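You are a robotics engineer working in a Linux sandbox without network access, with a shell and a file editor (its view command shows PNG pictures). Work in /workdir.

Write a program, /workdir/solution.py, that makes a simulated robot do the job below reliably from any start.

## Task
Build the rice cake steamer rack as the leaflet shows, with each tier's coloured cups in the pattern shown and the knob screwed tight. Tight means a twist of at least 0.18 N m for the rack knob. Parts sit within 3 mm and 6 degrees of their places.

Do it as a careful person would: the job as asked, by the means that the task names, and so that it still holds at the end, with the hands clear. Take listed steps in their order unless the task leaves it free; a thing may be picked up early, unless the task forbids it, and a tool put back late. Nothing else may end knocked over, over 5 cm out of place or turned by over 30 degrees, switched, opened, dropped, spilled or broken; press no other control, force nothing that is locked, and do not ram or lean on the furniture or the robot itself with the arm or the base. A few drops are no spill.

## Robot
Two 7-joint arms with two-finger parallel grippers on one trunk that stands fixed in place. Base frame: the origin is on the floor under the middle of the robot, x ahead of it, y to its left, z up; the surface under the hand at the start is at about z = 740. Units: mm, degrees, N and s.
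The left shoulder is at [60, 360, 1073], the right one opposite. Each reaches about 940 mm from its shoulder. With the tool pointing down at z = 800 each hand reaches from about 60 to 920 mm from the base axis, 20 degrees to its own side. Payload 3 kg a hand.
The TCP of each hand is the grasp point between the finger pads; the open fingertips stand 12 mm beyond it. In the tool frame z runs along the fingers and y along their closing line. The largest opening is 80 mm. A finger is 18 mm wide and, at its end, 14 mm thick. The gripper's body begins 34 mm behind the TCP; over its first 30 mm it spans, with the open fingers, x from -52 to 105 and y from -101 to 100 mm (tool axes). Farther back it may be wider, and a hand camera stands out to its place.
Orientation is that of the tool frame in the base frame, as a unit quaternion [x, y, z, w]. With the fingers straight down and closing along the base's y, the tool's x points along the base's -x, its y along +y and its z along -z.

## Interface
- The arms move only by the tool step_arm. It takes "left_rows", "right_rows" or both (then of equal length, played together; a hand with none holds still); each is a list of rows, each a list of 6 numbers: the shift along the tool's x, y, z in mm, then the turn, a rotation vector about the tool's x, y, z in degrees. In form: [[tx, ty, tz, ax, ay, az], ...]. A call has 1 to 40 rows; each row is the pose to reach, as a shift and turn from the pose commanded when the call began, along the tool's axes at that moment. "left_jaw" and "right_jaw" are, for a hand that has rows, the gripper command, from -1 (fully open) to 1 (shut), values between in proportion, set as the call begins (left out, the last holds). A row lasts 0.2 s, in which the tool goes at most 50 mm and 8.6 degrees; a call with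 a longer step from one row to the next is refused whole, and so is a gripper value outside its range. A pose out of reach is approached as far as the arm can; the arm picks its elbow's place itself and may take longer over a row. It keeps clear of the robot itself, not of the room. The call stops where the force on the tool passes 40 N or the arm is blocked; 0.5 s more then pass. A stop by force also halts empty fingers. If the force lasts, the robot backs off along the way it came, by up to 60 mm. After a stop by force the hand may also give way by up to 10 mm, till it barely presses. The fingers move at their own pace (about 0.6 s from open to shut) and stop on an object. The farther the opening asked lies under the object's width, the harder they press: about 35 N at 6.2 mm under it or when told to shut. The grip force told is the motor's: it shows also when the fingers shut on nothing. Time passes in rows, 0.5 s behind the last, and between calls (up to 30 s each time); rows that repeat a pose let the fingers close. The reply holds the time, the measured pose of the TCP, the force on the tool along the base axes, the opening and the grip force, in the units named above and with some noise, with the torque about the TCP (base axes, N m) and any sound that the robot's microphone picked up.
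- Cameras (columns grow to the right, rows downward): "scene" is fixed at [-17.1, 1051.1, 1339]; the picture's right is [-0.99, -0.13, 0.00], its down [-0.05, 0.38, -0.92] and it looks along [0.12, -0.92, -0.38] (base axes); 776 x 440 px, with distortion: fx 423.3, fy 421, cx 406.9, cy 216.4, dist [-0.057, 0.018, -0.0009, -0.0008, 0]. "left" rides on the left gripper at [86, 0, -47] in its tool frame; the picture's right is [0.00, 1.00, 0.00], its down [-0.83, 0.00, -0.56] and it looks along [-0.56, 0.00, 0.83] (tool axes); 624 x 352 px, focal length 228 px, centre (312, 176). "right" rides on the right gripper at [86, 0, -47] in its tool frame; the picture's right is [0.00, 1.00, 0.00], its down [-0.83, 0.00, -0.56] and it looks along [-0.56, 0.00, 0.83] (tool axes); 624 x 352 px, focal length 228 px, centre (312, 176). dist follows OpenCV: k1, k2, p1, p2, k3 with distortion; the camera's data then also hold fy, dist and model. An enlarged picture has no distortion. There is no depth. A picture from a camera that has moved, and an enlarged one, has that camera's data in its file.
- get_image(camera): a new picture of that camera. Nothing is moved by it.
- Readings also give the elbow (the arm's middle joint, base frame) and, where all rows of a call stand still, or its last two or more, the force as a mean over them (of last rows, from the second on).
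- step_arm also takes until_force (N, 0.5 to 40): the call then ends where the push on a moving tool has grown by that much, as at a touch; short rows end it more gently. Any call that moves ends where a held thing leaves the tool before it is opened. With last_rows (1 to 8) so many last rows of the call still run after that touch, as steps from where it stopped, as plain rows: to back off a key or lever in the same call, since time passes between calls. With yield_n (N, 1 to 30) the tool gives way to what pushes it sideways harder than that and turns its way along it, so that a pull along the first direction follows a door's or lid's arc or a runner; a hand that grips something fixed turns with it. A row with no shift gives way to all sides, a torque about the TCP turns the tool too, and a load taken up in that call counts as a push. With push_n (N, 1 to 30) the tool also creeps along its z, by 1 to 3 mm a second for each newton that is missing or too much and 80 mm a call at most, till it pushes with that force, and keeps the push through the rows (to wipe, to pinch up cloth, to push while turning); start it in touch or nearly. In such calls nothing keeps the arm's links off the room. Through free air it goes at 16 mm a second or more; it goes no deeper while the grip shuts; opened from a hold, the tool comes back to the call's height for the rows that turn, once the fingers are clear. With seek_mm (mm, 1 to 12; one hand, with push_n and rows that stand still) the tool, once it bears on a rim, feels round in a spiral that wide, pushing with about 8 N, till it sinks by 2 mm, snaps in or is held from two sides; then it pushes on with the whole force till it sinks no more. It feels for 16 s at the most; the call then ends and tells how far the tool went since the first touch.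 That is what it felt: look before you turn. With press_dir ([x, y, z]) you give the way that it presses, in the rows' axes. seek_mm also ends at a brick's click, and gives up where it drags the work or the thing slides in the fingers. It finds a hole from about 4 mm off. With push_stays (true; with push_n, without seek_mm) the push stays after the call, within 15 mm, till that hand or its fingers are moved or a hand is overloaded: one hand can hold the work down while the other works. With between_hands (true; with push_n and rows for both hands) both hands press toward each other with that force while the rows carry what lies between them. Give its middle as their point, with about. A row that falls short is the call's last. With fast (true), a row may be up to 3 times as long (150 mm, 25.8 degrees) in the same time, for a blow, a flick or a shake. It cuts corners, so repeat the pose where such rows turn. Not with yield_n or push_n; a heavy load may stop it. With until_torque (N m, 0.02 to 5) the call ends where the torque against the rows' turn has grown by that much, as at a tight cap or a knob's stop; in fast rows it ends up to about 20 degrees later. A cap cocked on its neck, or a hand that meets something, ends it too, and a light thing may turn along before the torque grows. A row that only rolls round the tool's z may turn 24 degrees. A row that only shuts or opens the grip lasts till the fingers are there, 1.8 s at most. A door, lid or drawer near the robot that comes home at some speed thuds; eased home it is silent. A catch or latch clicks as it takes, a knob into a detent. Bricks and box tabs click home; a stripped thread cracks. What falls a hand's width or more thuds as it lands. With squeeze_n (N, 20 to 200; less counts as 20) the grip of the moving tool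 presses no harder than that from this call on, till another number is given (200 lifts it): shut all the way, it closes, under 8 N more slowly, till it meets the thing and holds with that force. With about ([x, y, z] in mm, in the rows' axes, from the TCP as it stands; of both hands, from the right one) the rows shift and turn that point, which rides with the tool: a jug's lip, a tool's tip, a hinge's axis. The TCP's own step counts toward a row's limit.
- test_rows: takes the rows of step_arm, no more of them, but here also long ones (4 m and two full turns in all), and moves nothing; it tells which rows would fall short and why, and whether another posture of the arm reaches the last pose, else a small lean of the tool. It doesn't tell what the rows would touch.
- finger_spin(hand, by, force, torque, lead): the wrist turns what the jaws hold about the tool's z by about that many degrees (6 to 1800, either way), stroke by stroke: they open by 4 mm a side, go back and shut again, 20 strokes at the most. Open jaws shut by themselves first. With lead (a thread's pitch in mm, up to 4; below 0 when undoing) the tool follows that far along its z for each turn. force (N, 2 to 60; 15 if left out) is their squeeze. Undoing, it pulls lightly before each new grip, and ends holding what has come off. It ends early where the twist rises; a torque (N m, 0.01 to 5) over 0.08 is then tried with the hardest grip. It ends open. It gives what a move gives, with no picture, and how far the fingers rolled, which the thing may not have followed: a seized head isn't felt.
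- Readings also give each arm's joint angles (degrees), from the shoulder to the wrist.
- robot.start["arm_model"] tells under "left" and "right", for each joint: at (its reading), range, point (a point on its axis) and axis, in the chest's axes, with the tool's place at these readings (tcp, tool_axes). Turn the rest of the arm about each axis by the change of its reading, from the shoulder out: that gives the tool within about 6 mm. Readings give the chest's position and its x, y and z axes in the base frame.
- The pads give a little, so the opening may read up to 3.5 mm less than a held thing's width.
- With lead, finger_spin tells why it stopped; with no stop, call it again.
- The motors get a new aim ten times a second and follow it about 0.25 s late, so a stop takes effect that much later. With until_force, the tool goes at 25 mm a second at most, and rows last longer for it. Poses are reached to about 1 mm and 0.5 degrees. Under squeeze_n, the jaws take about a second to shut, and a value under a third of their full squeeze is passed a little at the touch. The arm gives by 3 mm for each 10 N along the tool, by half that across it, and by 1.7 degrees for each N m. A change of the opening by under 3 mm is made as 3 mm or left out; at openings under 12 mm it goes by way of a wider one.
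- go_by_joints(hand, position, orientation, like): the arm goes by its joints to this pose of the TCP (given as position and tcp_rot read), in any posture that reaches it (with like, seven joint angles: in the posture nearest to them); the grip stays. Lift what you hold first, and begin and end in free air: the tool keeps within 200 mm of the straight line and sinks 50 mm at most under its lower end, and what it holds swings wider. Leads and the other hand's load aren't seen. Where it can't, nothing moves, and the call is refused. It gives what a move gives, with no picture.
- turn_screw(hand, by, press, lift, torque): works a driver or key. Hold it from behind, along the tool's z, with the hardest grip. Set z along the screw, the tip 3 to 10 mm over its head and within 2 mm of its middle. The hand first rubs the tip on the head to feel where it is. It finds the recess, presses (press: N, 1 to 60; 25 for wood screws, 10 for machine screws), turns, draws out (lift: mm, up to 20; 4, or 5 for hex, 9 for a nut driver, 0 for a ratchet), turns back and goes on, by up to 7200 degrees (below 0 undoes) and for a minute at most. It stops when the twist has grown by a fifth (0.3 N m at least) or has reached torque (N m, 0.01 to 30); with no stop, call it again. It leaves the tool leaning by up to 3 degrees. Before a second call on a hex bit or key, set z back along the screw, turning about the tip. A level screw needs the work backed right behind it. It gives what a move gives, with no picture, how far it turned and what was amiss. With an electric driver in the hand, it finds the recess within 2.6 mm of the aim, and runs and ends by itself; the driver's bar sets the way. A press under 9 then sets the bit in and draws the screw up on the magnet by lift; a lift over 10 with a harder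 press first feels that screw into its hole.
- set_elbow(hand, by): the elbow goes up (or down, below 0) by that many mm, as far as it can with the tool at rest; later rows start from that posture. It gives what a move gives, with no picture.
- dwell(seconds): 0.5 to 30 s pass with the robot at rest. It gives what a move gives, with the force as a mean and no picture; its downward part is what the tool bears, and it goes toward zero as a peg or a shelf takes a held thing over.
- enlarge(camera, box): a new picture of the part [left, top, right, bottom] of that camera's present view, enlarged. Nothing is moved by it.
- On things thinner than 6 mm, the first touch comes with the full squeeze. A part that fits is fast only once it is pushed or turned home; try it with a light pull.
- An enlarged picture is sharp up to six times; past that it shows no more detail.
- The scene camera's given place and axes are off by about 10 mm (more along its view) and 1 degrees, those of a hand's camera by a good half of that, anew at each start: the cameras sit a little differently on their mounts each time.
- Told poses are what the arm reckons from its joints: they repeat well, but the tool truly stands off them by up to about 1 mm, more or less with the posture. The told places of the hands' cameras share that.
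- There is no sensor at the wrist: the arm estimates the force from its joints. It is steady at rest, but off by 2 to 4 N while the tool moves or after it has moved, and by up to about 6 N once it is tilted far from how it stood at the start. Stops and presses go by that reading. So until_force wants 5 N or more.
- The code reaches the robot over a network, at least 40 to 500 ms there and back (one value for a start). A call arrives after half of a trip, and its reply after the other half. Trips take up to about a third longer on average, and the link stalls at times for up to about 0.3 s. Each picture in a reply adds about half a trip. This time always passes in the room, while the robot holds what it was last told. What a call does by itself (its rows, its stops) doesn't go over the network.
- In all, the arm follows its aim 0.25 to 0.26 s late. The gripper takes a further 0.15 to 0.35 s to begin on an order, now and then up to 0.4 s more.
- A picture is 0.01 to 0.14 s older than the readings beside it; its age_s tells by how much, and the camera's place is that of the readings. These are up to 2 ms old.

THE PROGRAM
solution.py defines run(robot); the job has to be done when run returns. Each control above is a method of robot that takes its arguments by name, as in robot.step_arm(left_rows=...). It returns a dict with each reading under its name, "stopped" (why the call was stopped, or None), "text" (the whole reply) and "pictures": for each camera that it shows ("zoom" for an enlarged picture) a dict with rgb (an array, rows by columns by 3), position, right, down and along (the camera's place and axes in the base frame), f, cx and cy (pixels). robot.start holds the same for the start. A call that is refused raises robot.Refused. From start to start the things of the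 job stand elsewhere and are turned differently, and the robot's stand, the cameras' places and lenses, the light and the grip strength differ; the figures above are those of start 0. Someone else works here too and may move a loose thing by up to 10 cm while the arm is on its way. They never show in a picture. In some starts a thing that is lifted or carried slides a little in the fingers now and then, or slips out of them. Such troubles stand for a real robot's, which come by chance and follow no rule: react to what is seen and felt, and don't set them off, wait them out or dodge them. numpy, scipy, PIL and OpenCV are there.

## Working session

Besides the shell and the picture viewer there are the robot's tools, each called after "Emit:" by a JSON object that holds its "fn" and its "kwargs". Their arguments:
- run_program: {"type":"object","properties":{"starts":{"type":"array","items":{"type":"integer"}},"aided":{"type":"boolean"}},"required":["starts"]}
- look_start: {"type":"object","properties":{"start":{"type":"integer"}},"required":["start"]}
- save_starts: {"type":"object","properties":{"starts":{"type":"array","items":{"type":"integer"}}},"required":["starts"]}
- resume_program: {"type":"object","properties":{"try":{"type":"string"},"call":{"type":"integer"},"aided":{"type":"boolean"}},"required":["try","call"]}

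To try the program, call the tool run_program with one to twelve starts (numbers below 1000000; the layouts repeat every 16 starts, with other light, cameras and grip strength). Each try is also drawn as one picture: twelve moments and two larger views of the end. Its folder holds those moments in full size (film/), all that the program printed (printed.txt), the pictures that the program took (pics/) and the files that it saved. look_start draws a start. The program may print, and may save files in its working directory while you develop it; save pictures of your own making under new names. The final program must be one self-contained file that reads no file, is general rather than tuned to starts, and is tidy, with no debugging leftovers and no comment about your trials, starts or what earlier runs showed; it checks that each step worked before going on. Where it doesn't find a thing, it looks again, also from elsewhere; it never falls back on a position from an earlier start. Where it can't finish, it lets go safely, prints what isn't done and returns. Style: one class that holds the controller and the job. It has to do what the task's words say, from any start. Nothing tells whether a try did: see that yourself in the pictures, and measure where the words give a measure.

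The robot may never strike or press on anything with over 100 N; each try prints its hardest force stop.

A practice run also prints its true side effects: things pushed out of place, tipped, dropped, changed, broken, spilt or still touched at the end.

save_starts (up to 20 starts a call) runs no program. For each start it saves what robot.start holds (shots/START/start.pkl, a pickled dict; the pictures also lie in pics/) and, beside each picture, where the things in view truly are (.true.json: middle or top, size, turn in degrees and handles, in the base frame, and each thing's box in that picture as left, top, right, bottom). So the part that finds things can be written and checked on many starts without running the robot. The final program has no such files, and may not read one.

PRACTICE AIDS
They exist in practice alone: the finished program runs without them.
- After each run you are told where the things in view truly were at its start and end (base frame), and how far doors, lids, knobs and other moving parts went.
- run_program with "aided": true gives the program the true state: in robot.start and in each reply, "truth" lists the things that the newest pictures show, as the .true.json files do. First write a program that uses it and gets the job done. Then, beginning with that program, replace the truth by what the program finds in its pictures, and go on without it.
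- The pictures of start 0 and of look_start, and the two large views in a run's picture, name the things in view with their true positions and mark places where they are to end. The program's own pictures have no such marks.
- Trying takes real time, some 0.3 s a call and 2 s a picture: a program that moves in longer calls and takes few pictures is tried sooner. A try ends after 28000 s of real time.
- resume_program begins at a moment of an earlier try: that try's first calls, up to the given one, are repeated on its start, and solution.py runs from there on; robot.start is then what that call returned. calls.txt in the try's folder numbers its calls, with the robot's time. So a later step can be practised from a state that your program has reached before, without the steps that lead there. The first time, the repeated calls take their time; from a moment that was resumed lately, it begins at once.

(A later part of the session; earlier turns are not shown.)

```bash
cd /workdir && cat src/a_geometry.py src/b_vision.py
```

```text
"""Builds the rice cake steamer rack: lower cups, spacer, tier, upper cups, knob.

Lengths are in mm and angles in degrees. A pose is a place p and a rotation matrix R;
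a part's p is its middle and its z is its axis. A hold is a part's pose in the tool frame.
"""
from itertools import combinations
from types import SimpleNamespace as Record

import cv2
import numpy as np
from scipy import ndimage
from scipy.optimize import least_squares
from scipy.spatial import cKDTree
from scipy.spatial.transform import Rotation

UP = np.array([0.0, 0.0, 1.0])
LEVEL = np.eye(3)
DOWN = np.diag([-1.0, 1.0, -1.0])

# The room.
TABLE = 740.0
BOARD = 8.0                                 # a loose part may stand on a board this thick
WORK_AREA = (200, 960, -620, 700)           # x from, x to, y from, y to
LEAFLET_WIDTH, LEAFLET_HEIGHT = 420.0, 265.0

# The rack. Heights are above the top of the base plate.
BASE_HEIGHT, TIER_RISE, ROD_TOP = 15.0, 56.0, 105.0
RING_CIRCLE = 64.0
TIER_MIDDLE = 16.0                          # above the top of the tier's own plate
THREAD, THREAD_TURNS = 7.0, 6               # the knob sinks this far, in so many turns, till it bears on the tier
TIGHT = 1.25 * 0.18                         # N m, with a margin on what is asked
LOWER_PATTERN = ('pink', 'green') * 3       # by ring, counterclockwise from the one on the right
UPPER_PATTERN = ('yellow', 'yellow', 'purple') * 2
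HUES = {'pink': (15, 0.56), 'purple': (61, 0.68), 'green': (229, 0.75), 'yellow': (285, 0.9)}
HOLES = np.array([[r * np.cos(a), r * np.sin(a), 0.0]
                  for r, aside in ((26, 0), (38, 0), (74.1, 0), (85.5, 4.7), (85.5, -4.7))
                  for a in np.radians(np.arange(30, 360, 60) + aside)])

# Shapes are stacks of cones ((height, radius), (height, radius)) from the foot up.
# grip is the TCP's height above the middle; width, open and release are gaps between the fingers.
KINDS = {
    'cup': Record(length=28.0, cones=(((0, 16.6), (26.4, 22.9)), ((26.4, 24.75), (28, 24.75))),
                  grip=14, width=45.5, open=64, release=54, squeeze=20),
    'spacer': Record(length=52.0, cones=(((0, 10.85), (52, 10.85)),),
                     grip=18, width=21, open=44, release=36, squeeze=200),
    'tier': Record(length=38.0, cones=(((0, 95.0), (11, 95.0)), ((11, 11.5), (38, 11.5))),
                   grip=11, width=23, open=46, release=36, squeeze=200),
    'knob': Record(length=30.0, cones=(((0, 10.7), (18.4, 10.7)), ((18.4, 16.9), (29, 16.9))),
                   grip=11, width=34, open=56, release=48, squeeze=200),
    'base': Record(length=120.0, cones=(((0, 95.0), (23, 95.0)), ((23, 4.0), (120, 4.0))))}
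CUP_SQUASH = np.diag([0.995, 0.955, 0.975])  # how a gripped cup shrinks along the tool's axes

# The robot.
SIDES = {'left': 1, 'right': -1}
SHOULDERS = {hand: np.array([60.0, 360.0 * side, 1073.0]) for hand, side in SIDES.items()}
UPPER_ARM, FOREARM, FOREARM_KINK = 327.0, 393.0, 12.0
WRIST, WRIST_OFFSET = 207.0, 88.0
COLUMN_RADIUS = 120.0                       # the hands keep this far from the column under each shoulder
PARKED_JOINTS = [-30, -25, 0, 145, 0, 60, -30]
UNCALIBRATED = Record(mount=np.zeros(6), cast=np.ones(3, np.float32))
CAMERA, CAMERA_ELEVATION = np.array([86.0, 0.0, -47.0]), 55.9
FINGER_BOXES = np.array([[(-9, 0, -6), (9, 15, 12)], [(-11.5, 7, -35), (11.5, 28, -5)]])
BODY_BOXES = np.array([[(-36, 0, -110), (36, 109, -29)], [(-57, 0, -93), (-23, 23, -40)],
                       [(67, 0, -89), (113, 19, -39)], [(23, 0, -105), (85, 19, -61)],
                       [(-55, 0, -265), (55, 55, -100)]])

# The way of working.
SURVEY_EYES = ((380, 410), (630, 390), (600, 120), (390, 120))      # y is mirrored for the right hand
CALIBRATION_LOOKS = ((0, 68, 320), (70, 66, 260), (0, 42, 270), (-70, 66, 260))    # bearing, elevation, distance
INSPECTION_LOOKS = ((35, 72, 260), (-35, 60, 250))
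PITCHES = (0, -8, 8, -16, 16, -25, 25, -35, 35, -45, 45, -55, 55, 70)
SPINS = np.arange(0.0, 360.0, 10.0)
SPACER_SLIDE = 32.0                         # the rod's top meets the palm if the spacer is taken any lower
STROKE, NUDGE = 240.0, 3.0
SETBACKS, SETBACKS_IN_A_ROW = 30, 8


# ---------------------------------------------------------------- geometry

def unit(v):
    return v / np.maximum(np.linalg.norm(v, axis=-1, keepdims=True), 1e-9)


def apart(a, b):
    """Distance in plan."""
    return np.linalg.norm(a[..., :2] - b[..., :2], axis=-1)


def turned(vector):
    return Rotation.from_rotvec(vector, degrees=True).as_matrix()


def rotation_vector(R):
    return Rotation.from_matrix(R).as_rotvec(degrees=True)


def angle_between(Ra, Rb):
    return np.degrees(np.arccos(np.clip(((Ra * Rb).sum((-1, -2)) - 1) / 2, -1, 1)))


def rz(angle):
    return turned(np.multiply.outer(angle, UP))


def ry(angle):
    return turned([0, angle, 0])


def heading(v):
    return np.degrees(np.arctan2(v[..., 1], v[..., 0]))


def yaw_of(R):
    return np.degrees(np.arctan2(R[..., 1, 0] - R[..., 0, 1], R[..., 0, 0] + R[..., 1, 1]))


def tilt_of(R):
    return np.degrees(np.arccos(np.clip(R[..., 2, 2], -1, 1)))


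def wrap(angle, period=360):
    return (angle + period / 2) % period - period / 2


def circle(radius, count):
    angles = np.arange(count) * 2 * np.pi / count
    return radius * np.c_[np.cos(angles), np.sin(angles), np.zeros(count)]


def changed(record, **fields):
    return Record(**{**vars(record), **fields})


def surface_of(shape):
    """Points on the sides and tops of a shape, about its middle."""
    rounds = []
    for low, high in shape.cones:
        rounds += list(np.linspace(low, high, int((high[0] - low[0]) / 12) + 2))
        rounds += [(high[0], r) for r in np.arange(high[1] - 12, 0, -12)]
    return np.vstack([circle(r, int(r * (1.2 if r < 30 else 0.6)) + 2) + (z - shape.length / 2) * UP for z, r in rounds])


SURFACES = {kind: surface_of(shape) for kind, shape in KINDS.items()}
COLUMNS = np.vstack([circle(COLUMN_RADIUS, 36) + [x, y, z] for x, y, top in SHOULDERS.values() for z in np.arange(TABLE, top, 25)])


def points_of(part):
    return part.p + SURFACES[part.kind] @ part.R.T


def foot_of(part):
    return part.p - part.R[:, 2] * KINDS[part.kind].length / 2


# ---------------------------------------------------------------- the arm

def middle_yaw(hand, azimuth):
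    """Yaw of the tool at the middle of the wrist's range."""
    return azimuth - 45 * SIDES[hand]


def posture(hand, p, R):
    """Wrist radius and azimuth about the shoulder, TCP height, lean (x, y), and twist from the middle yaw."""
    wrist = p - WRIST * R[..., 2] - SHOULDERS[hand]
    yaw, azimuth = yaw_of(R @ DOWN), heading(wrist)
    lean = rotation_vector(rz(-yaw) @ R @ DOWN)
    return np.stack([np.hypot(wrist[..., 0], wrist[..., 1]), azimuth, p[..., 2], lean[..., 0], lean[..., 1],
                     wrap(yaw - middle_yaw(hand, azimuth))], axis=-1)


def poses_of(hand, postures):
    radius, azimuth, height, lean_x, lean_y, twist = postures.T
    R = rz(twist + middle_yaw(hand, azimuth)) @ turned(np.c_[lean_x, lean_y, 0 * twist]) @ DOWN
    p = SHOULDERS[hand] + radius[:, None] * rz(azimuth)[..., 0] + WRIST * R[..., 2]
    return np.c_[p[:, :2], height], R


def forearm_end(hand, p, R):
    """Where the forearm ends, from the shoulder."""
    z = R[..., 2]
    wrist = p - WRIST * z - SHOULDERS[hand]
    back = -wrist * [1, 1, 0]
    return wrist + WRIST_OFFSET * unit(back - z * (back * z).sum(-1, keepdims=True))


def reach(hand, p, R):
    return np.linalg.norm(forearm_end(hand, p, R), axis=-1)


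def wrist_room(hand, p, R):
    """How far the wrist is from the other arm's shoulder."""
    return apart(p - WRIST * R[..., 2], SHOULDERS[hand] * [1, -1, 1])


def wrist_bend(hand, p, R):
    """How far the tool is bent down from the line of the forearm, with the elbow up."""
    end, far, z = forearm_end(hand, p, R), reach(hand, p, R), R[..., 2]
    droop = np.arccos(np.clip((far ** 2 + FOREARM ** 2 - UPPER_ARM ** 2) / (2 * far * FOREARM), -1, 1)) - np.arcsin(end[..., 2] / far)
    outward_lean = np.arctan2((z * unit(end * [1, 1, 0])).sum(-1), -z[..., 2])
    return 90 - FOREARM_KINK - np.degrees(droop + outward_lean)


def swing(hand, a, b):
    """Poses between two postures."""
    return poses_of(hand, np.linspace(a, b, 400))


def line(hand, start, end):
    """Poses between two poses, with the TCP on a straight line."""
    return np.linspace(start[0], end[0], 400), swing(hand, posture(hand, *start), posture(hand, *end))[1]


def paced(p, R, step):
    """Evenly spaced poses along a path, a row apart, with the last one twice so that the arm gets there."""
    effort = np.cumsum(np.maximum(np.linalg.norm(np.diff(p, axis=0), axis=1) / step, angle_between(R[1:], R[:-1]) / 7.2))
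    marks = np.linspace(0, effort[-1], int(effort[-1]) + 2)[1:-1]
    return [(p[k], R[k]) for k in [*np.searchsorted(effort, marks), -1, -1]]


def hand_boxes(gap, held=None):
    """Boxes round the half of the hand at positive y, and round what it holds."""
    boxes = [*(FINGER_BOXES + [0, gap / 2, 0]), *BODY_BOXES]
    if held is not None:
        points = points_of(held)
        boxes.append([points.min(0) * [1, 0, 1], points.max(0)])
    return np.array(boxes)


def depth_below(R, boxes):
    """How far the boxes reach below the TCP."""
    middle, half, up = boxes.mean(1), np.ptp(boxes, axis=1) / 2, R[..., 2, :]
    return (np.abs(up) @ (half + middle * [0, 1, 0]).T - up @ (middle * [1, 0, 1]).T).max(-1)


def clearance(p, R, boxes, points):
    """For each pose, the distance from the boxes to the nearest point, up to 20 mm."""
    local = (points - p[:, None]) @ R
    local[..., 1] = np.abs(local[..., 1])
    near = ((local > boxes.min((0, 1)) - 20) & (local < boxes.max((0, 1)) + 20)).all(2)
    local = local[near][:, None]
    outside = np.maximum(np.maximum(boxes[:, 0] - local, local - boxes[:, 1]), 0)
    least = np.full(len(p), 20.0)
    np.minimum.at(least, np.nonzero(near)[0], np.linalg.norm(outside, axis=2).min(1))
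    return least


def holds_of(kind):
    """Ways to hold a part across its axis: with the fingers pitched against that axis, or a little off its middle."""
    holds = []
    for pitch in PITCHES[:7] if kind == 'tier' else PITCHES:
        R = (ry(pitch) @ DOWN).T
        by_the_tips = kind == 'spacer' and abs(pitch) > 40
        holds.append(Record(p=-12 * R[:, 2] + [0, 0, 7] if by_the_tips else -KINDS[kind].grip * R[:, 2], R=R, cost=0))
    return holds + [changed(holds[0], p=holds[0].p + [x, 0, 0], cost=1) for x in (-3.5, 3.5) if kind == 'cup']


def look_pose(target, yaw, elevation, distance):
    """Pose of the tool whose camera looks at the target."""
    R = rz(yaw) @ ry(elevation - CAMERA_ELEVATION) @ DOWN
    return target - distance * (rz(yaw) @ ry(elevation))[:, 0] - R @ CAMERA, R


# ---------------------------------------------------------------- pictures

def camera_pose(picture):
    u, _, v = np.linalg.svd(np.array([picture['right'], picture['down'], picture['along']], float).T)
    return np.array(picture['position'], float), u @ v


def aim(view, mount):
    """Sets a view's true eye and axes from the told ones and the error of the camera's mount."""
    eye, axes = view.told
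    view.eye, view.axes = eye + axes @ mount[:3], axes @ turned(mount[3:])


def correct(view, camera):
    """Frees a view of its camera's mounting error and colour cast."""
    aim(view, camera.mount)
    view.rgb, view.maps = view.raw / camera.cast, {}
    view.grey = np.log(view.rgb.mean(2) + 8)
    return view


def project(view, points):
    q = (points - view.eye) @ view.axes
    return q[..., :2] / np.maximum(q[..., 2:], 1.0) * view.f + view.centre


def rays_of(view, pixels):
    return unit(np.c_[(pixels - view.centre) / view.f, np.ones(len(pixels))] @ view.axes.T)


def sample(image, pixels):
    pixels = np.asarray(pixels, np.float32)
    sheet = pixels if pixels.ndim == 3 else pixels.reshape(-1, 1, 2)
    values = cv2.remap(image, sheet, None, cv2.INTER_LINEAR, borderMode=cv2.BORDER_REPLICATE)
    return values.reshape(pixels.shape[:-1] + image.shape[2:])


def in_frame(view, pixels, border):
    return ((pixels > border) & (pixels < np.array(view.grey.shape[::-1]) - 1 - border)).all(-1)


def in_sight(view, points):
    """Which points are in the frame and not behind the fingers of the camera's own hand."""
    p, R = view.tool
    eye, local = (view.eye - p) @ R, (points - p) @ R
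    t = (10 - eye[0]) / (local[..., 0] - eye[0] - 1e-6)
    hit = eye + t[..., None] * (local - eye)
    y, z = np.abs(hit[..., 1]) - view.gap / 2, hit[..., 2]
    beside = (y < np.clip(-0.9 * z - 18, -1, 25) - 0.08 * view.gap) | (y > np.maximum(19, 14 - 1.2 * z)) | (z > 22)
    return in_frame(view, project(view, points), 3) & (beside | (t < 0) | (t > 0.97))


def plan_grid(region, step, z):
    xs, ys = np.arange(region[0], region[1], step), np.arange(region[2], region[3], step)
    return np.stack(np.broadcast_arrays(xs[:, None], ys[None], z), -1)


def around(p, radius):
    return p[0] - radius, p[0] + radius, p[1] - radius, p[1] + radius


def plan_picture(views, grid):
    """The pictures laid onto a level grid and averaged, and where any of them sees it."""
    total, count = np.zeros(grid.shape, np.float32), np.zeros(grid.shape[:2], np.float32)
    for view in views:
        weight = in_sight(view, grid) * 1e5 / ((grid - view.eye) ** 2).sum(2)
        total += weight[..., None] * (np.log(sample(view.rgb, project(view, grid)) + 8) - np.percentile(view.grey, 70))
        count += weight
    return total / np.maximum(count, 1e-6)[..., None], count > 0


def patch_mean(image, mask):
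    return cv2.filter2D(image, -1, mask / mask.sum())


def peaks_of(score, least, most):
    peaks = map(tuple, np.argwhere((score == ndimage.maximum_filter(score, 7)) & (score > least)))
    return sorted(peaks, key=lambda at: -score[at])[:most]


def vertex(a, b, c):
    """Offset of the top of the parabola through three neighbouring values."""
    return np.clip(0.5 * (a - c) / np.minimum(a + c - 2 * b, -1e-6), -1, 1)


# ---------------------------------------------------------------- plates, known by their steam holes

def dark_dots(view, p, R, half):
    """Dark dots in the plane of a pose, in that plane's coordinates."""
    step, blur = 0.8, 1.75
    ticks = np.arange(-half, half, step, dtype=np.float32)
    pixels = project(view, p + ticks[None, :, None] * R[:, 0] + ticks[:, None, None] * R[:, 1])
    flat = cv2.GaussianBlur(sample(view.grey, pixels), (0, 0), blur) * blur ** 2
    xx, yy = cv2.Sobel(flat, -1, 2, 0, ksize=1), cv2.Sobel(flat, -1, 0, 2, ksize=1)
    depth = xx + yy
    weakest = depth / 2 - np.hypot((xx - yy) / 2, cv2.Sobel(flat, -1, 1, 1, scale=0.25))
    peak = (weakest == cv2.dilate(weakest, np.ones((5, 5)))) & (weakest > np.maximum(0.045, 0.2 * depth))
    j, i = np.array(np.nonzero((peak & in_frame(view, pixels, 4))[1:-1, 1:-1])) + 1
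    return np.c_[ticks[i] + step * vertex(depth[j, i - 1], depth[j, i], depth[j, i + 1]),
                 ticks[j] + step * vertex(depth[j - 1, i], depth[j, i], depth[j + 1, i])]
< truncated lines 363-500 >
...pixel has a cup's colour or, with no colour, the knob's black."""
    if colour not in view.maps:
        rgb = cv2.GaussianBlur(view.rgb, (0, 0), 0.8)
        level = rgb.mean(2) + 8
        if colour:
            value = hue_strength(rgb, colour) / level * 2.2 - 0.3
        else:
            darkness = np.percentile(view.grey, 70) - np.log(level)
            value = (darkness - 0.4) / 0.6 - 3 * np.maximum(np.ptp(rgb, axis=2) / level - 0.25, 0)
        view.maps[colour] = np.clip(value, 0, 1).astype(np.float32)
    return view.maps[colour]


def outline(part, eye):
    """Points on the edges of a round part that show from the eye, their tangents, and points on their inner side."""
    shape, axis, tube = KINDS[part.kind], part.R[:, 2], part.kind == 'spacer'
    squash, foot = getattr(part, 'squash', LEVEL), -axis * shape.length / 2
    side = np.linalg.solve(squash, eye - part.p) - foot
    height = side @ axis
    side += 1e-6 - height * axis
    away = np.linalg.norm(side)
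    angles = np.radians(np.arange(-175, 180, 17.5 if tube else 10.0))
    rows = []
    for (z0, r0), (z1, r1) in shape.cones:
        slope = (r1 - r0) / (z1 - z0)
        limit = np.arccos(np.clip((r0 + slope * (height - z0)) / away, -1, 1))
        facing = np.abs(angles) < limit
        for z, r, end_shows in ((z0, r0, height < z0), (z1, r1, height > z1)):
            arcs = [(r, angles[facing != end_shows], (z0 + z1) / 2)]
            if tube and end_shows:
                arcs += [(r, angles[facing], z), (4.7, angles, z)]
            rows += [(radius * c, radius * s, z, -s, c, 0, inner)
                     for radius, arc, inner in arcs for c, s in zip(np.cos(arc), np.sin(arc))]
        if 0.2 < limit < np.pi - 0.2:
            rows += [((r0 + slope * (z - z0)) * c, (r0 + slope * (z - z0)) * s, z, slope * c, slope * s, 1, z)
                     for c, s in ((np.cos(limit), np.sin(limit)), (np.cos(limit), -np.sin(limit)))
                     for z in np.arange(z0 + 2, z1 - 1, 3.0)]
    rows = np.array(rows)
    for z, r in (end for cone in shape.cones for end in cone):
        t = (z - rows[:, 2]) / (height - rows[:, 2] + 1e-6)
        through = np.linalg.norm(rows[:, :2] + t[:, None] * ([away, 0] - rows[:, :2]), axis=1)
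        rows = rows[~np.where(t > 1e-3, (t < 1) & (through < r - 0.05), (through < r - 0.3) & (not tube))]
    frame, foot = np.array([side / away, np.cross(axis, side / away), axis]) @ squash, part.p + foot @ squash
    return foot + rows[:, :3] @ frame, unit(rows[:, 3:6]) @ frame, foot + rows[:, 6:] * frame[2]


def edge_search(view, part, span):
    """Looks across each outline point for the part's edge.

    Gives the points, how their images move with them, and the offset (mm), strength and noise of each edge.
    """
    if not in_frame(view, project(view, part.p), -40):
        return None
    points, tangents, inner = outline(part, view.eye)
    seen = in_sight(view, points)
    if seen.sum() < 12:
        return None
    points, pixels = points[seen], project(view, points[seen])
    along = unit(project(view, points + 0.1 * tangents[seen]) - pixels)
    normal = along[:, ::-1] * [1, -1]
    normal *= np.sign(((pixels - project(view, inner[seen])) * normal).sum(1, keepdims=True))
    scale = view.f / max((part.p - view.eye) @ view.axes[:, 2], 30)
    n = int(max(2, span * scale))
    ticks = np.arange(-n - 4, n + 5)

    def profile(image):
        across = pixels[:, None] + ticks[None, :, None] * normal[:, None]
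        return sum(sample(image, across + k * along[:, None]) for k in (-1.2, 0, 1.2)) / 3

    rgb = profile(view.rgb)
    level = rgb.mean((1, 2))[:, None] + 15
    if part.kind == 'spacer':
        change = rgb[:, 4:-2] - rgb[:, 2:-4]
        response = np.linalg.norm(change - 0.5 * change.mean(2, keepdims=True), axis=2) / level
        strength = np.minimum(response / 0.1, 1)
        merit = strength + 0.3 * response
    else:
        trait = hue_strength(rgb, part.colour) if part.colour else -rgb.mean(2)
        response = np.maximum(trait[:, 2:-4] - trait[:, 4:-2], 0) / level
        like = profile(likeness(view, part.colour))
        drop = np.maximum(like[:, :-6] + like[:, 1:-5] - like[:, 5:-1] - like[:, 6:], 0)
        if not part.colour:     # steel that mirrors something dark is nearly as black as the knob
            drop = np.maximum(drop, like[:, 1:-5] * np.minimum(response / 0.2, 1))
        strength, merit = np.minimum(drop, 1), drop * response
    peak = (response[:, 1:-1] >= response[:, :-2]) & (response[:, 1:-1] >= response[:, 2:])
    best = (merit[:, 1:-1] * peak * np.exp(-0.5 * (ticks[4:-4] / n) ** 2)).argmax(1)
    k = np.arange(len(points))
    offset = ticks[4:-4][best] + vertex(*(response[k, best + j] for j in range(3)))
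    gradient = np.c_[normal, -(normal * (pixels - view.centre)).sum(1) / view.f] @ view.axes.T
    gradient *= view.f / scale / ((points - view.eye) @ view.axes[:, 2:])
    noise = np.full(len(k), max(0.35, 0.6 / scale))
    return points, gradient, offset / scale, strength[k, best + 1] * peak[k, best], noise


def fit_outline(views, guess, spans, slack):
    """Fits a round part to the pictures; slack is the doubt in place, height and tilt."""
    part = changed(guess, quality=0.0)
    prior = 1 / np.array([slack[0], slack[0], slack[1]] + [np.radians(slack[2])] * 3) ** 2
    for span in spans:
        found = [edges for edges in (edge_search(view, part, span) for view in views) if edges]
        if not found:
            return changed(guess, quality=0.0)
        points, gradient, offset, strength, noise = map(np.concatenate, zip(*found))
        J = np.c_[gradient, np.cross(points - part.p, gradient)]
        so_far, x = np.r_[part.p - guess.p, np.cross(guess.R[:, 2], part.R[:, 2])], np.zeros(6)
        for spread in (0.6, 0.4, 0.25, 0.2):
            weight = strength / (1 + ((offset - J @ x) / np.maximum(noise, spread * span)) ** 2) ** 2 / (2 * noise) ** 2
            x = np.linalg.solve(J.T @ (J * weight[:, None]) + np.diag(prior), J.T @ (weight * offset) - prior * so_far)
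        axis = part.R[:, 2]
        part.p, part.R = part.p + x[:3], turned(np.degrees(x[3:] - axis * (x[3:] @ axis))) @ part.R
        part.quality = float(np.mean(strength * (np.abs(offset - J @ x) < 2 * noise)))
    return part


def refit(views, part, slack):
    """A part measured anew near its last pose; its quality is 0.5 or more where the pictures show it there."""
    if part.kind != 'tier':
        spans = (5, 4, 3, 2, 1.5, 1.5)
        fit = fit_outline(views, part, spans, slack)
        return changed(fit, quality=fit.quality - 0.12 * (part.kind == 'spacer'))
    plates = find_plates(views[-1], part.p - TIER_MIDDLE * part.R[:, 2], part.R, 3 * slack[0], slack[1:], 7)
    if not plates:
        return changed(part, quality=0.0)
    return changed(part, p=plates[0].p + TIER_MIDDLE * plates[0].R[:, 2], R=plates[0].R, quality=1.0)


def refit_resting(views, part):
    """A loose part measured anew: squarely on the table or a board, unless it fits clearly better in another pose."""
    fits, shape = [refit(views, part, (4, 2.5, 6))], KINDS[part.kind]
    for support in (TABLE, TABLE + BOARD) if part.kind != 'tier' else ():
        if tilt_of(part.R) < 45:
            upright = changed(part, p=np.r_[part.p[:2], support + shape.length / 2], R=rz(yaw_of(part.R)))
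            fits.append(refit(views, upright, (4, 0.5, 0.2)))
        elif part.kind == 'spacer':
            lying = changed(part, p=np.r_[part.p[:2], support + shape.width / 2], R=rz(heading(part.R[:, 2])) @ ry(90))
            fits.append(refit(views, lying, (4, 0.5, 3)))
    return max(fits, key=lambda fit: fit.quality - 0.05 * (fit is fits[0]))


def refit_held(view, held):
    """A hold measured anew: the part may have slid down or turned between the pads."""
    p, R = view.tool
    squash = R @ CUP_SQUASH @ R.T if held.kind == 'cup' else LEVEL

    def fitted(turn, slide):
        guess = changed(held, p=p + R @ turn @ held.p - slide * UP, R=R @ turn @ held.R, squash=squash)
        return refit([view], guess, (1.5, 1.5, 6))

    fit = fitted(LEVEL, 0)
    if fit.quality < 0.8:
        others = [fitted(turned(turn), slide) for slide in (0, 4) for turn in (0 * UP, *circle(12, 4))]
        fit = max([fit] + others, key=lambda other: other.quality - 0.08 * (other is not fit))
    return changed(held, p=(fit.p - p) @ R, R=R.T @ fit.R, quality=fit.quality)


def distinct(parts):
    """The parts in their order, without those that repeat an earlier one."""
    return [part for k, part in enumerate(parts) if all(np.linalg.norm(part.p - other.p) > 25 for other in parts[:k])]


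def find_round(views, kind, colour, grid, allowed, most):
    """Cups of one colour, or knobs, on the allowed part of a level grid, best first."""
    seen = [in_sight(view, grid) for view in views]
    mean = sum(ok * sample(likeness(view, colour), project(view, grid)) for view, ok in zip(views, seen)) / (sum(seen) + 0.3)
    blur, surround = (2.5, 0.3) if colour else (2.0, 1.0)
    score = allowed * (ndimage.gaussian_filter(mean, blur) - surround * ndimage.gaussian_filter(mean, 8))
    leaning = [(22, azimuth) for azimuth in range(0, 360, 90)]
    fallen = [(75, azimuth) for azimuth in range(0, 360, 45)] + [(180, 0)]
    parts = []
    for at in peaks_of(score, 0.3 if colour else 0.2, most + 4):
        fits = []
        for handicap, rests in ((0, [(0, 0)]), (0.02, leaning), (0.06, fallen)):
            for lean, azimuth in rests if all(merit < 0.8 for merit, _ in fits) else ():
                guess = Record(kind=kind, colour=colour, p=grid[at], R=rz(azimuth) @ ry(lean))
                fit = fit_outline(views, guess, (10, 7, 5, 4, 3, 2, 2), (15, 6, 15))
                fits.append((fit.quality - handicap, fit))
        best = max(fits, key=lambda pair: pair[0])[1]
        if best.quality > 0.5:
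            parts.append(changed(best, merit=best.quality + min(score[at], 0.6)))
    return distinct(sorted(parts, key=lambda part: -part.merit))


def find_spacers(views, region, supports, allowed):
    """What may be the spacer, best first: standing it shows its bore, lying it shows streaks along its length."""
    u, v = np.mgrid[-24:25, -24:25] * 2.0
    guesses = []
    for support in supports:
        grid = plan_grid(region, 2.0, support + 52)
        picture, seen = plan_picture(views, grid)
        rim = np.min([patch_mean(picture.mean(2), np.hypot(u - x, v - y) < 2.1) for x, y, _ in circle(8, 8)], axis=0)
        score = (rim - patch_mean(picture.mean(2), np.hypot(u, v) < 3)) * seen * allowed(grid)
        guesses += [(grid[at] - 26 * UP, LEVEL, 0.15 * min(score[at], 1)) for at in peaks_of(score, 0.12, 6)]

        grid = plan_grid(region, 2.0, support + 14)
        picture, seen = plan_picture(views, grid)
        (dx, dy), scores = np.gradient(picture.mean(2)), []
        for c, s, _ in circle(1, 24)[:12]:
            along, across = u * c + v * s, v * c - u * s
            streaks = np.sqrt(np.abs(dy * c - dx * s)) - np.sqrt(np.abs(dx * c + dy * s))
            halves = [patch_mean(streaks, (np.abs(along) < 22) & (np.abs(across - 7 * way) < 7)) for way in (-1, 1)]
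            beyond = [patch_mean(streaks, (np.abs(along - 40 * way) < 8) & (np.abs(across) < 14)) for way in (-1, 1)]
            scores.append(np.min(halves, 0) - np.maximum(np.max(beyond, 0), 0))
        score, best = np.max(scores, 0) * seen * allowed(grid), np.argmax(scores, 0)
        guesses += [(grid[at] - 3 * UP + rz(15 * best[at]) @ aside, rz(15 * best[at]) @ ry(90), score[at])
                    for at in peaks_of(score, 0.07, 6) for aside in (0 * UP, *circle(6, 6))]
    parts = []
    for p, R, bonus in guesses:
        fit = fit_outline(views, Record(kind='spacer', colour=None, p=p, R=R), (5, 4, 3, 2, 1.5), (6, 1.5, 8))
        if fit.quality > 0.5:
            parts.append(changed(fit, merit=fit.quality + bonus))
    return distinct(sorted(parts, key=lambda part: -part.merit))


# ---------------------------------------------------------------- the leaflet and the free table

def matched_points(views):
    """Places of printed features that two of the pictures share."""
    sift, found, points = cv2.SIFT_create(contrastThreshold=0.02), [], []
    for view in views:
        keys, marks = sift.detectAndCompute(view.rgb.mean(2).astype(np.uint8), None)
        if len(keys) > 2:
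            found.append((view.eye, rays_of(view, np.array([key.pt for key in keys])), marks))
    for k, (eye_a, rays_a, marks_a) in enumerate(found):
        for eye_b, rays_b, marks_b in found[:k]:
            if not 100 < np.linalg.norm(eye_a - eye_b) < 380:
                continue
            for best, second in cv2.BFMatcher().knnMatch(marks_a, marks_b, k=2):
                if best.distance < 0.8 * second.distance:
                    a, b = rays_a[best.queryIdx], rays_b[best.trainIdx]
                    s, t = np.linalg.lstsq(np.c_[a, -b], eye_b - eye_a, rcond=None)[0]
                    if np.linalg.norm(eye_a + s * a - eye_b - t * b) < 3 and min(s, t) > 150:
                        points.append(eye_a + s * a)
    return np.reshape(points, (-1, 3))


def find_leaflet(views):
    """The leaning leaflet: the middle of its foot, its turn, half its width and points on its face."""
    points = matched_points(views)
    points = points[points[:, 2] > TABLE + 20]
    if len(points) < 25:
        return None
    terms = np.c_[np.ones(len(points)), points[:, 1], points[:, 2] - TABLE]
    trios = np.random.default_rng(0).integers(len(points), size=(300, 3))
    planes = [np.linalg.lstsq(terms[trio], points[trio, 0], rcond=None)[0] for trio in trios]
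    on = max((np.abs(terms @ plane - points[:, 0]) < 4 for plane in planes if abs(plane[1]) < 1 and 0 < plane[2] < 1),
             key=np.sum, default=np.zeros(1))
    if on.sum() < 20:
        return None
    x, skew, slope = np.linalg.lstsq(terms[on], points[on, 0], rcond=None)[0]
    R = rz(-np.degrees(np.arctan(skew)))
    along = (points[on] - [x, 0, 0]) @ R[:, 1]
    low, high = np.percentile(along[np.abs(along - np.median(along)) < 350], [1, 99])
    p, half = [x, 0, TABLE] + R[:, 1] * (low + high) / 2, max(LEAFLET_WIDTH - (high - low) / 2, LEAFLET_WIDTH / 2 + 5)
    face = [p + R @ [slope * R[0, 0] * z, y, z]
            for y in np.linspace(-half, half, 38) for z in np.linspace(0, LEAFLET_HEIGHT, 26)]
    return Record(p=p, R=R, half=half, face=np.array(face))


def flat_spots(views):
    """Spots near the middle of the table, and for each the strongest edge that the pictures show round it."""
    grid = plan_grid((320, 740, -420, 460), 4.0, TABLE + BOARD / 2)
    picture, seen = plan_picture(views, grid)
    edges = np.linalg.norm(np.gradient(cv2.GaussianBlur(picture, (0, 0), 1.0), axis=(0, 1)), axis=(0, 3))
    rough = ndimage.maximum_filter(edges + ~seen, 19)
    return grid[10:-10:4, 10:-10:4].reshape(-1, 3) - BOARD / 2 * UP, rough[10:-10:4, 10:-10:4].ravel()
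```

```bash
cd /workdir && sed -n 100,240p src/b_vision.py
```

```text
                 ticks[j] + step * vertex(depth[j - 1, i], depth[j, i], depth[j + 1, i])]


def hole_errors(view, p, R, holes, pixels):
    points = p + holes @ R.T
    return (project(view, points) - pixels) * ((points - view.eye) @ view.axes[:, 2:]) / view.f


def fit_plate(view, p, R, dots, slack):
    """Fits the pattern of holes to the dots' pixels; slack is the doubt in height and in tilt."""
    def pose(x):
        return p + R @ x[:3], R @ turned(x[3:])

    def errors(x):
        prior = x / [50, 50, slack[0], slack[1], slack[1], 20]
        return np.r_[hole_errors(view, *pose(x), HOLES[matched], nearest[matched]).ravel() / 0.25, prior]

    x, tree = np.zeros(6), cKDTree(dots)
    for tolerance in (3.0, 2.0, 1.2, 0.9):
        q, Q = pose(x)
        nearest = dots[tree.query(project(view, q + HOLES @ Q.T))[1]]
        matched = np.linalg.norm(hole_errors(view, q, Q, HOLES, nearest), axis=1) < tolerance
        if matched.sum() < 5:
            return Record(count=0)
        x = least_squares(errors, x, method='lm').x
    q, Q = pose(x)
    return Record(p=q, R=Q, view=view, holes=HOLES[matched], pixels=nearest[matched], count=matched.sum())


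def find_plates(view, p, R, radius, slack, least=9):
    """Plates that show at least so many holes within a radius of the pose, best first."""
    dots = dark_dots(view, p, R, radius + 92)
    if len(dots) < least:
        return []
    edges, yaws = np.arange(-radius - 2, radius + 3, 2.0), np.arange(-30, 30, 2.0)
    votes = np.array([np.histogram2d(*(dots[:, None] - HOLES @ rz(yaw)[:2].T).reshape(-1, 2).T, (edges, edges))[0]
                      for yaw in yaws])
    votes = votes[:, 1:] + votes[:, :-1]
    votes = votes[:, :, 1:] + votes[:, :, :-1]
    plates = []
    while len(plates) < 5 and votes.max() >= 5:
        k, i, j = np.unravel_index(votes.argmax(), votes.shape)
        votes[:, max(i - 4, 0):i + 5, max(j - 4, 0):j + 5] = 0
        plates.append(fit_plate(view, p + R[:, :2] @ edges[[i + 1, j + 1]], R @ rz(yaws[k]),
                                project(view, p + dots @ R[:, :2].T), slack))
    return sorted((plate for plate in plates if plate.count >= least), key=lambda plate: -plate.count)


def shows_bore(plate):
    """How much darker than its rim the middle is at the height of a tier's hub; the base has its rod there."""
    rim, bore = (sample(plate.view.grey, project(plate.view, plate.p + (circle(r, 12) + 35 * UP) @ plate.R.T))
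                 for r in (8, 1.5))
    return np.percentile(rim, 20) - np.percentile(bore, 70)


def survey_plates(views):
    """Every plate in the pictures as last seen, latest first, each with the mean of shows_bore."""
    groups = []
    for view in views:
        for plate in find_plates(view, np.r_[view.eye[:2], TABLE + 13], LEVEL, 380, (8, 4), 12):
            same = [group for group in groups if apart(group[-1].p, plate.p) < 30]
            groups = [group for group in groups if not same or group is not same[0]] + [sum(same[:1], []) + [plate]]
    return [changed(group[-1], bore=np.mean([shows_bore(plate) for plate in group])) for group in groups[::-1]]


def dot_places(views):
    """Places where the rays to dark dots in two of the pictures meet."""
    found, points = [], [np.zeros((0, 3))]
    for view in views:
        p = np.r_[view.eye[:2], TABLE + 35]
        found.append((view.eye, unit(p + dark_dots(view, p, LEVEL, 420) @ LEVEL[:2] - view.eye)))
    for (eye_a, a), (eye_b, b) in combinations(found, 2):
        normal = np.cross(a[:, None], b)
        sine = np.linalg.norm(normal, axis=2) + 1e-9
        along = (np.cross(eye_b - eye_a, b) * normal).sum(2) / sine ** 2
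        meet = (np.abs(normal @ (eye_b - eye_a)) < 0.8 * sine) & (sine > 0.25)
        points.append((eye_a + along[..., None] * a[:, None])[meet])
    return np.vstack(points)


def leaning_plates(views, points):
    """Plates in the sloping planes that many of the points share, best first."""
    rng, planes = np.random.default_rng(0), []
    for seed in rng.permutation(points)[:600]:
        near = points[np.linalg.norm(points - seed, axis=1) < 130]
        normal = unit(np.cross(*(rng.choice(near, 2) - seed)))
        if 0.4 < abs(normal[2]) < 0.998:
            planes.append(near[np.abs((near - seed) @ normal) < 1.5])
    plates = []
    for on in sorted(planes, key=len)[-4:]:
        normal = np.linalg.svd(on - on.mean(0), full_matrices=False)[2][-1]
        R = Rotation.align_vectors(normal * np.sign(normal[2]), UP)[0].as_matrix()
        plates += [plate for view in views for plate in find_plates(view, on.mean(0), R, 70, (2, 2), 12)]
    return sorted(plates, key=lambda plate: -plate.count)


def colour_cast(plates):
    """The colour in which the grey steel of the plates shows, with a mean of about one."""
    spots = np.vstack([circle(radius, 30) for radius in (20, 40, 60, 80)])
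    colours = np.log(np.vstack([sample(plate.view.raw, project(plate.view, plate.p + spots)) for plate in plates]) + 1)
    return np.exp(np.median(colours - colours.mean(1, keepdims=True), axis=0))


def sight_base(view, rack):
    """The base in the picture of an uncalibrated camera, which may be well nearer or farther than it tells."""
    plates = [plate for depth in (0, -9, 9)
              for plate in find_plates(view, rack.p + depth * view.axes[:, 2], rz(rack.yaw), 40, (10, 1), 12)]
    return max(plates, key=lambda plate: plate.count, default=None)


def calibrate(sightings):
    """From sightings of the base on the table: the camera's errors, the base, and how far the sightings disagree."""
    p = np.r_[np.mean([plate.p[:2] for plate in sightings], axis=0), TABLE + BASE_HEIGHT]
    yaw = yaw_of(sightings[0].R)

    def errors(x):
        parts = [x[:6] / [10, 10, 10, 0.5, 0.5, 0.5], x[8:9] / 0.4, x[10:] / 0.4]
        for plate, stray in zip(sightings, x[10:].reshape(-1, 3)):
            aim(plate.view, x[:6])
            R = rz(yaw_of(plate.R) + wrap(yaw + x[9] - yaw_of(plate.R), 60))
            parts.append(hole_errors(plate.view, p + x[6:9] + stray, R, plate.holes, plate.pixels).ravel() / 0.3)
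        return np.concatenate(parts)

    x = least_squares(errors, np.zeros(10 + 3 * len(sightings)), method='lm').x
    camera = Record(mount=x[:6], cast=colour_cast(sightings))
    return camera, Record(p=p + [x[6], x[7], 0], yaw=yaw + x[9]), np.abs(x[10:]).max()


# ---------------------------------------------------------------- round parts, known by their outlines

def hue_strength(rgb, colour):
    red, blue = rgb[..., 0] - rgb[..., 1], rgb[..., 2] - rgb[..., 1]
    hue, saturation = HUES[colour]
    c, s = np.cos(np.radians(hue)), np.sin(np.radians(hue))
    return (red * c + blue * s - 1.7 * np.abs(blue * c - red * s)) / saturation


def likeness(view, colour):
    """Map from 0 to 1 of how well each pixel has a cup's colour or, with no colour, the knob's black."""
    if colour not in view.maps:
        rgb = cv2.GaussianBlur(view.rgb, (0, 0), 0.8)
```

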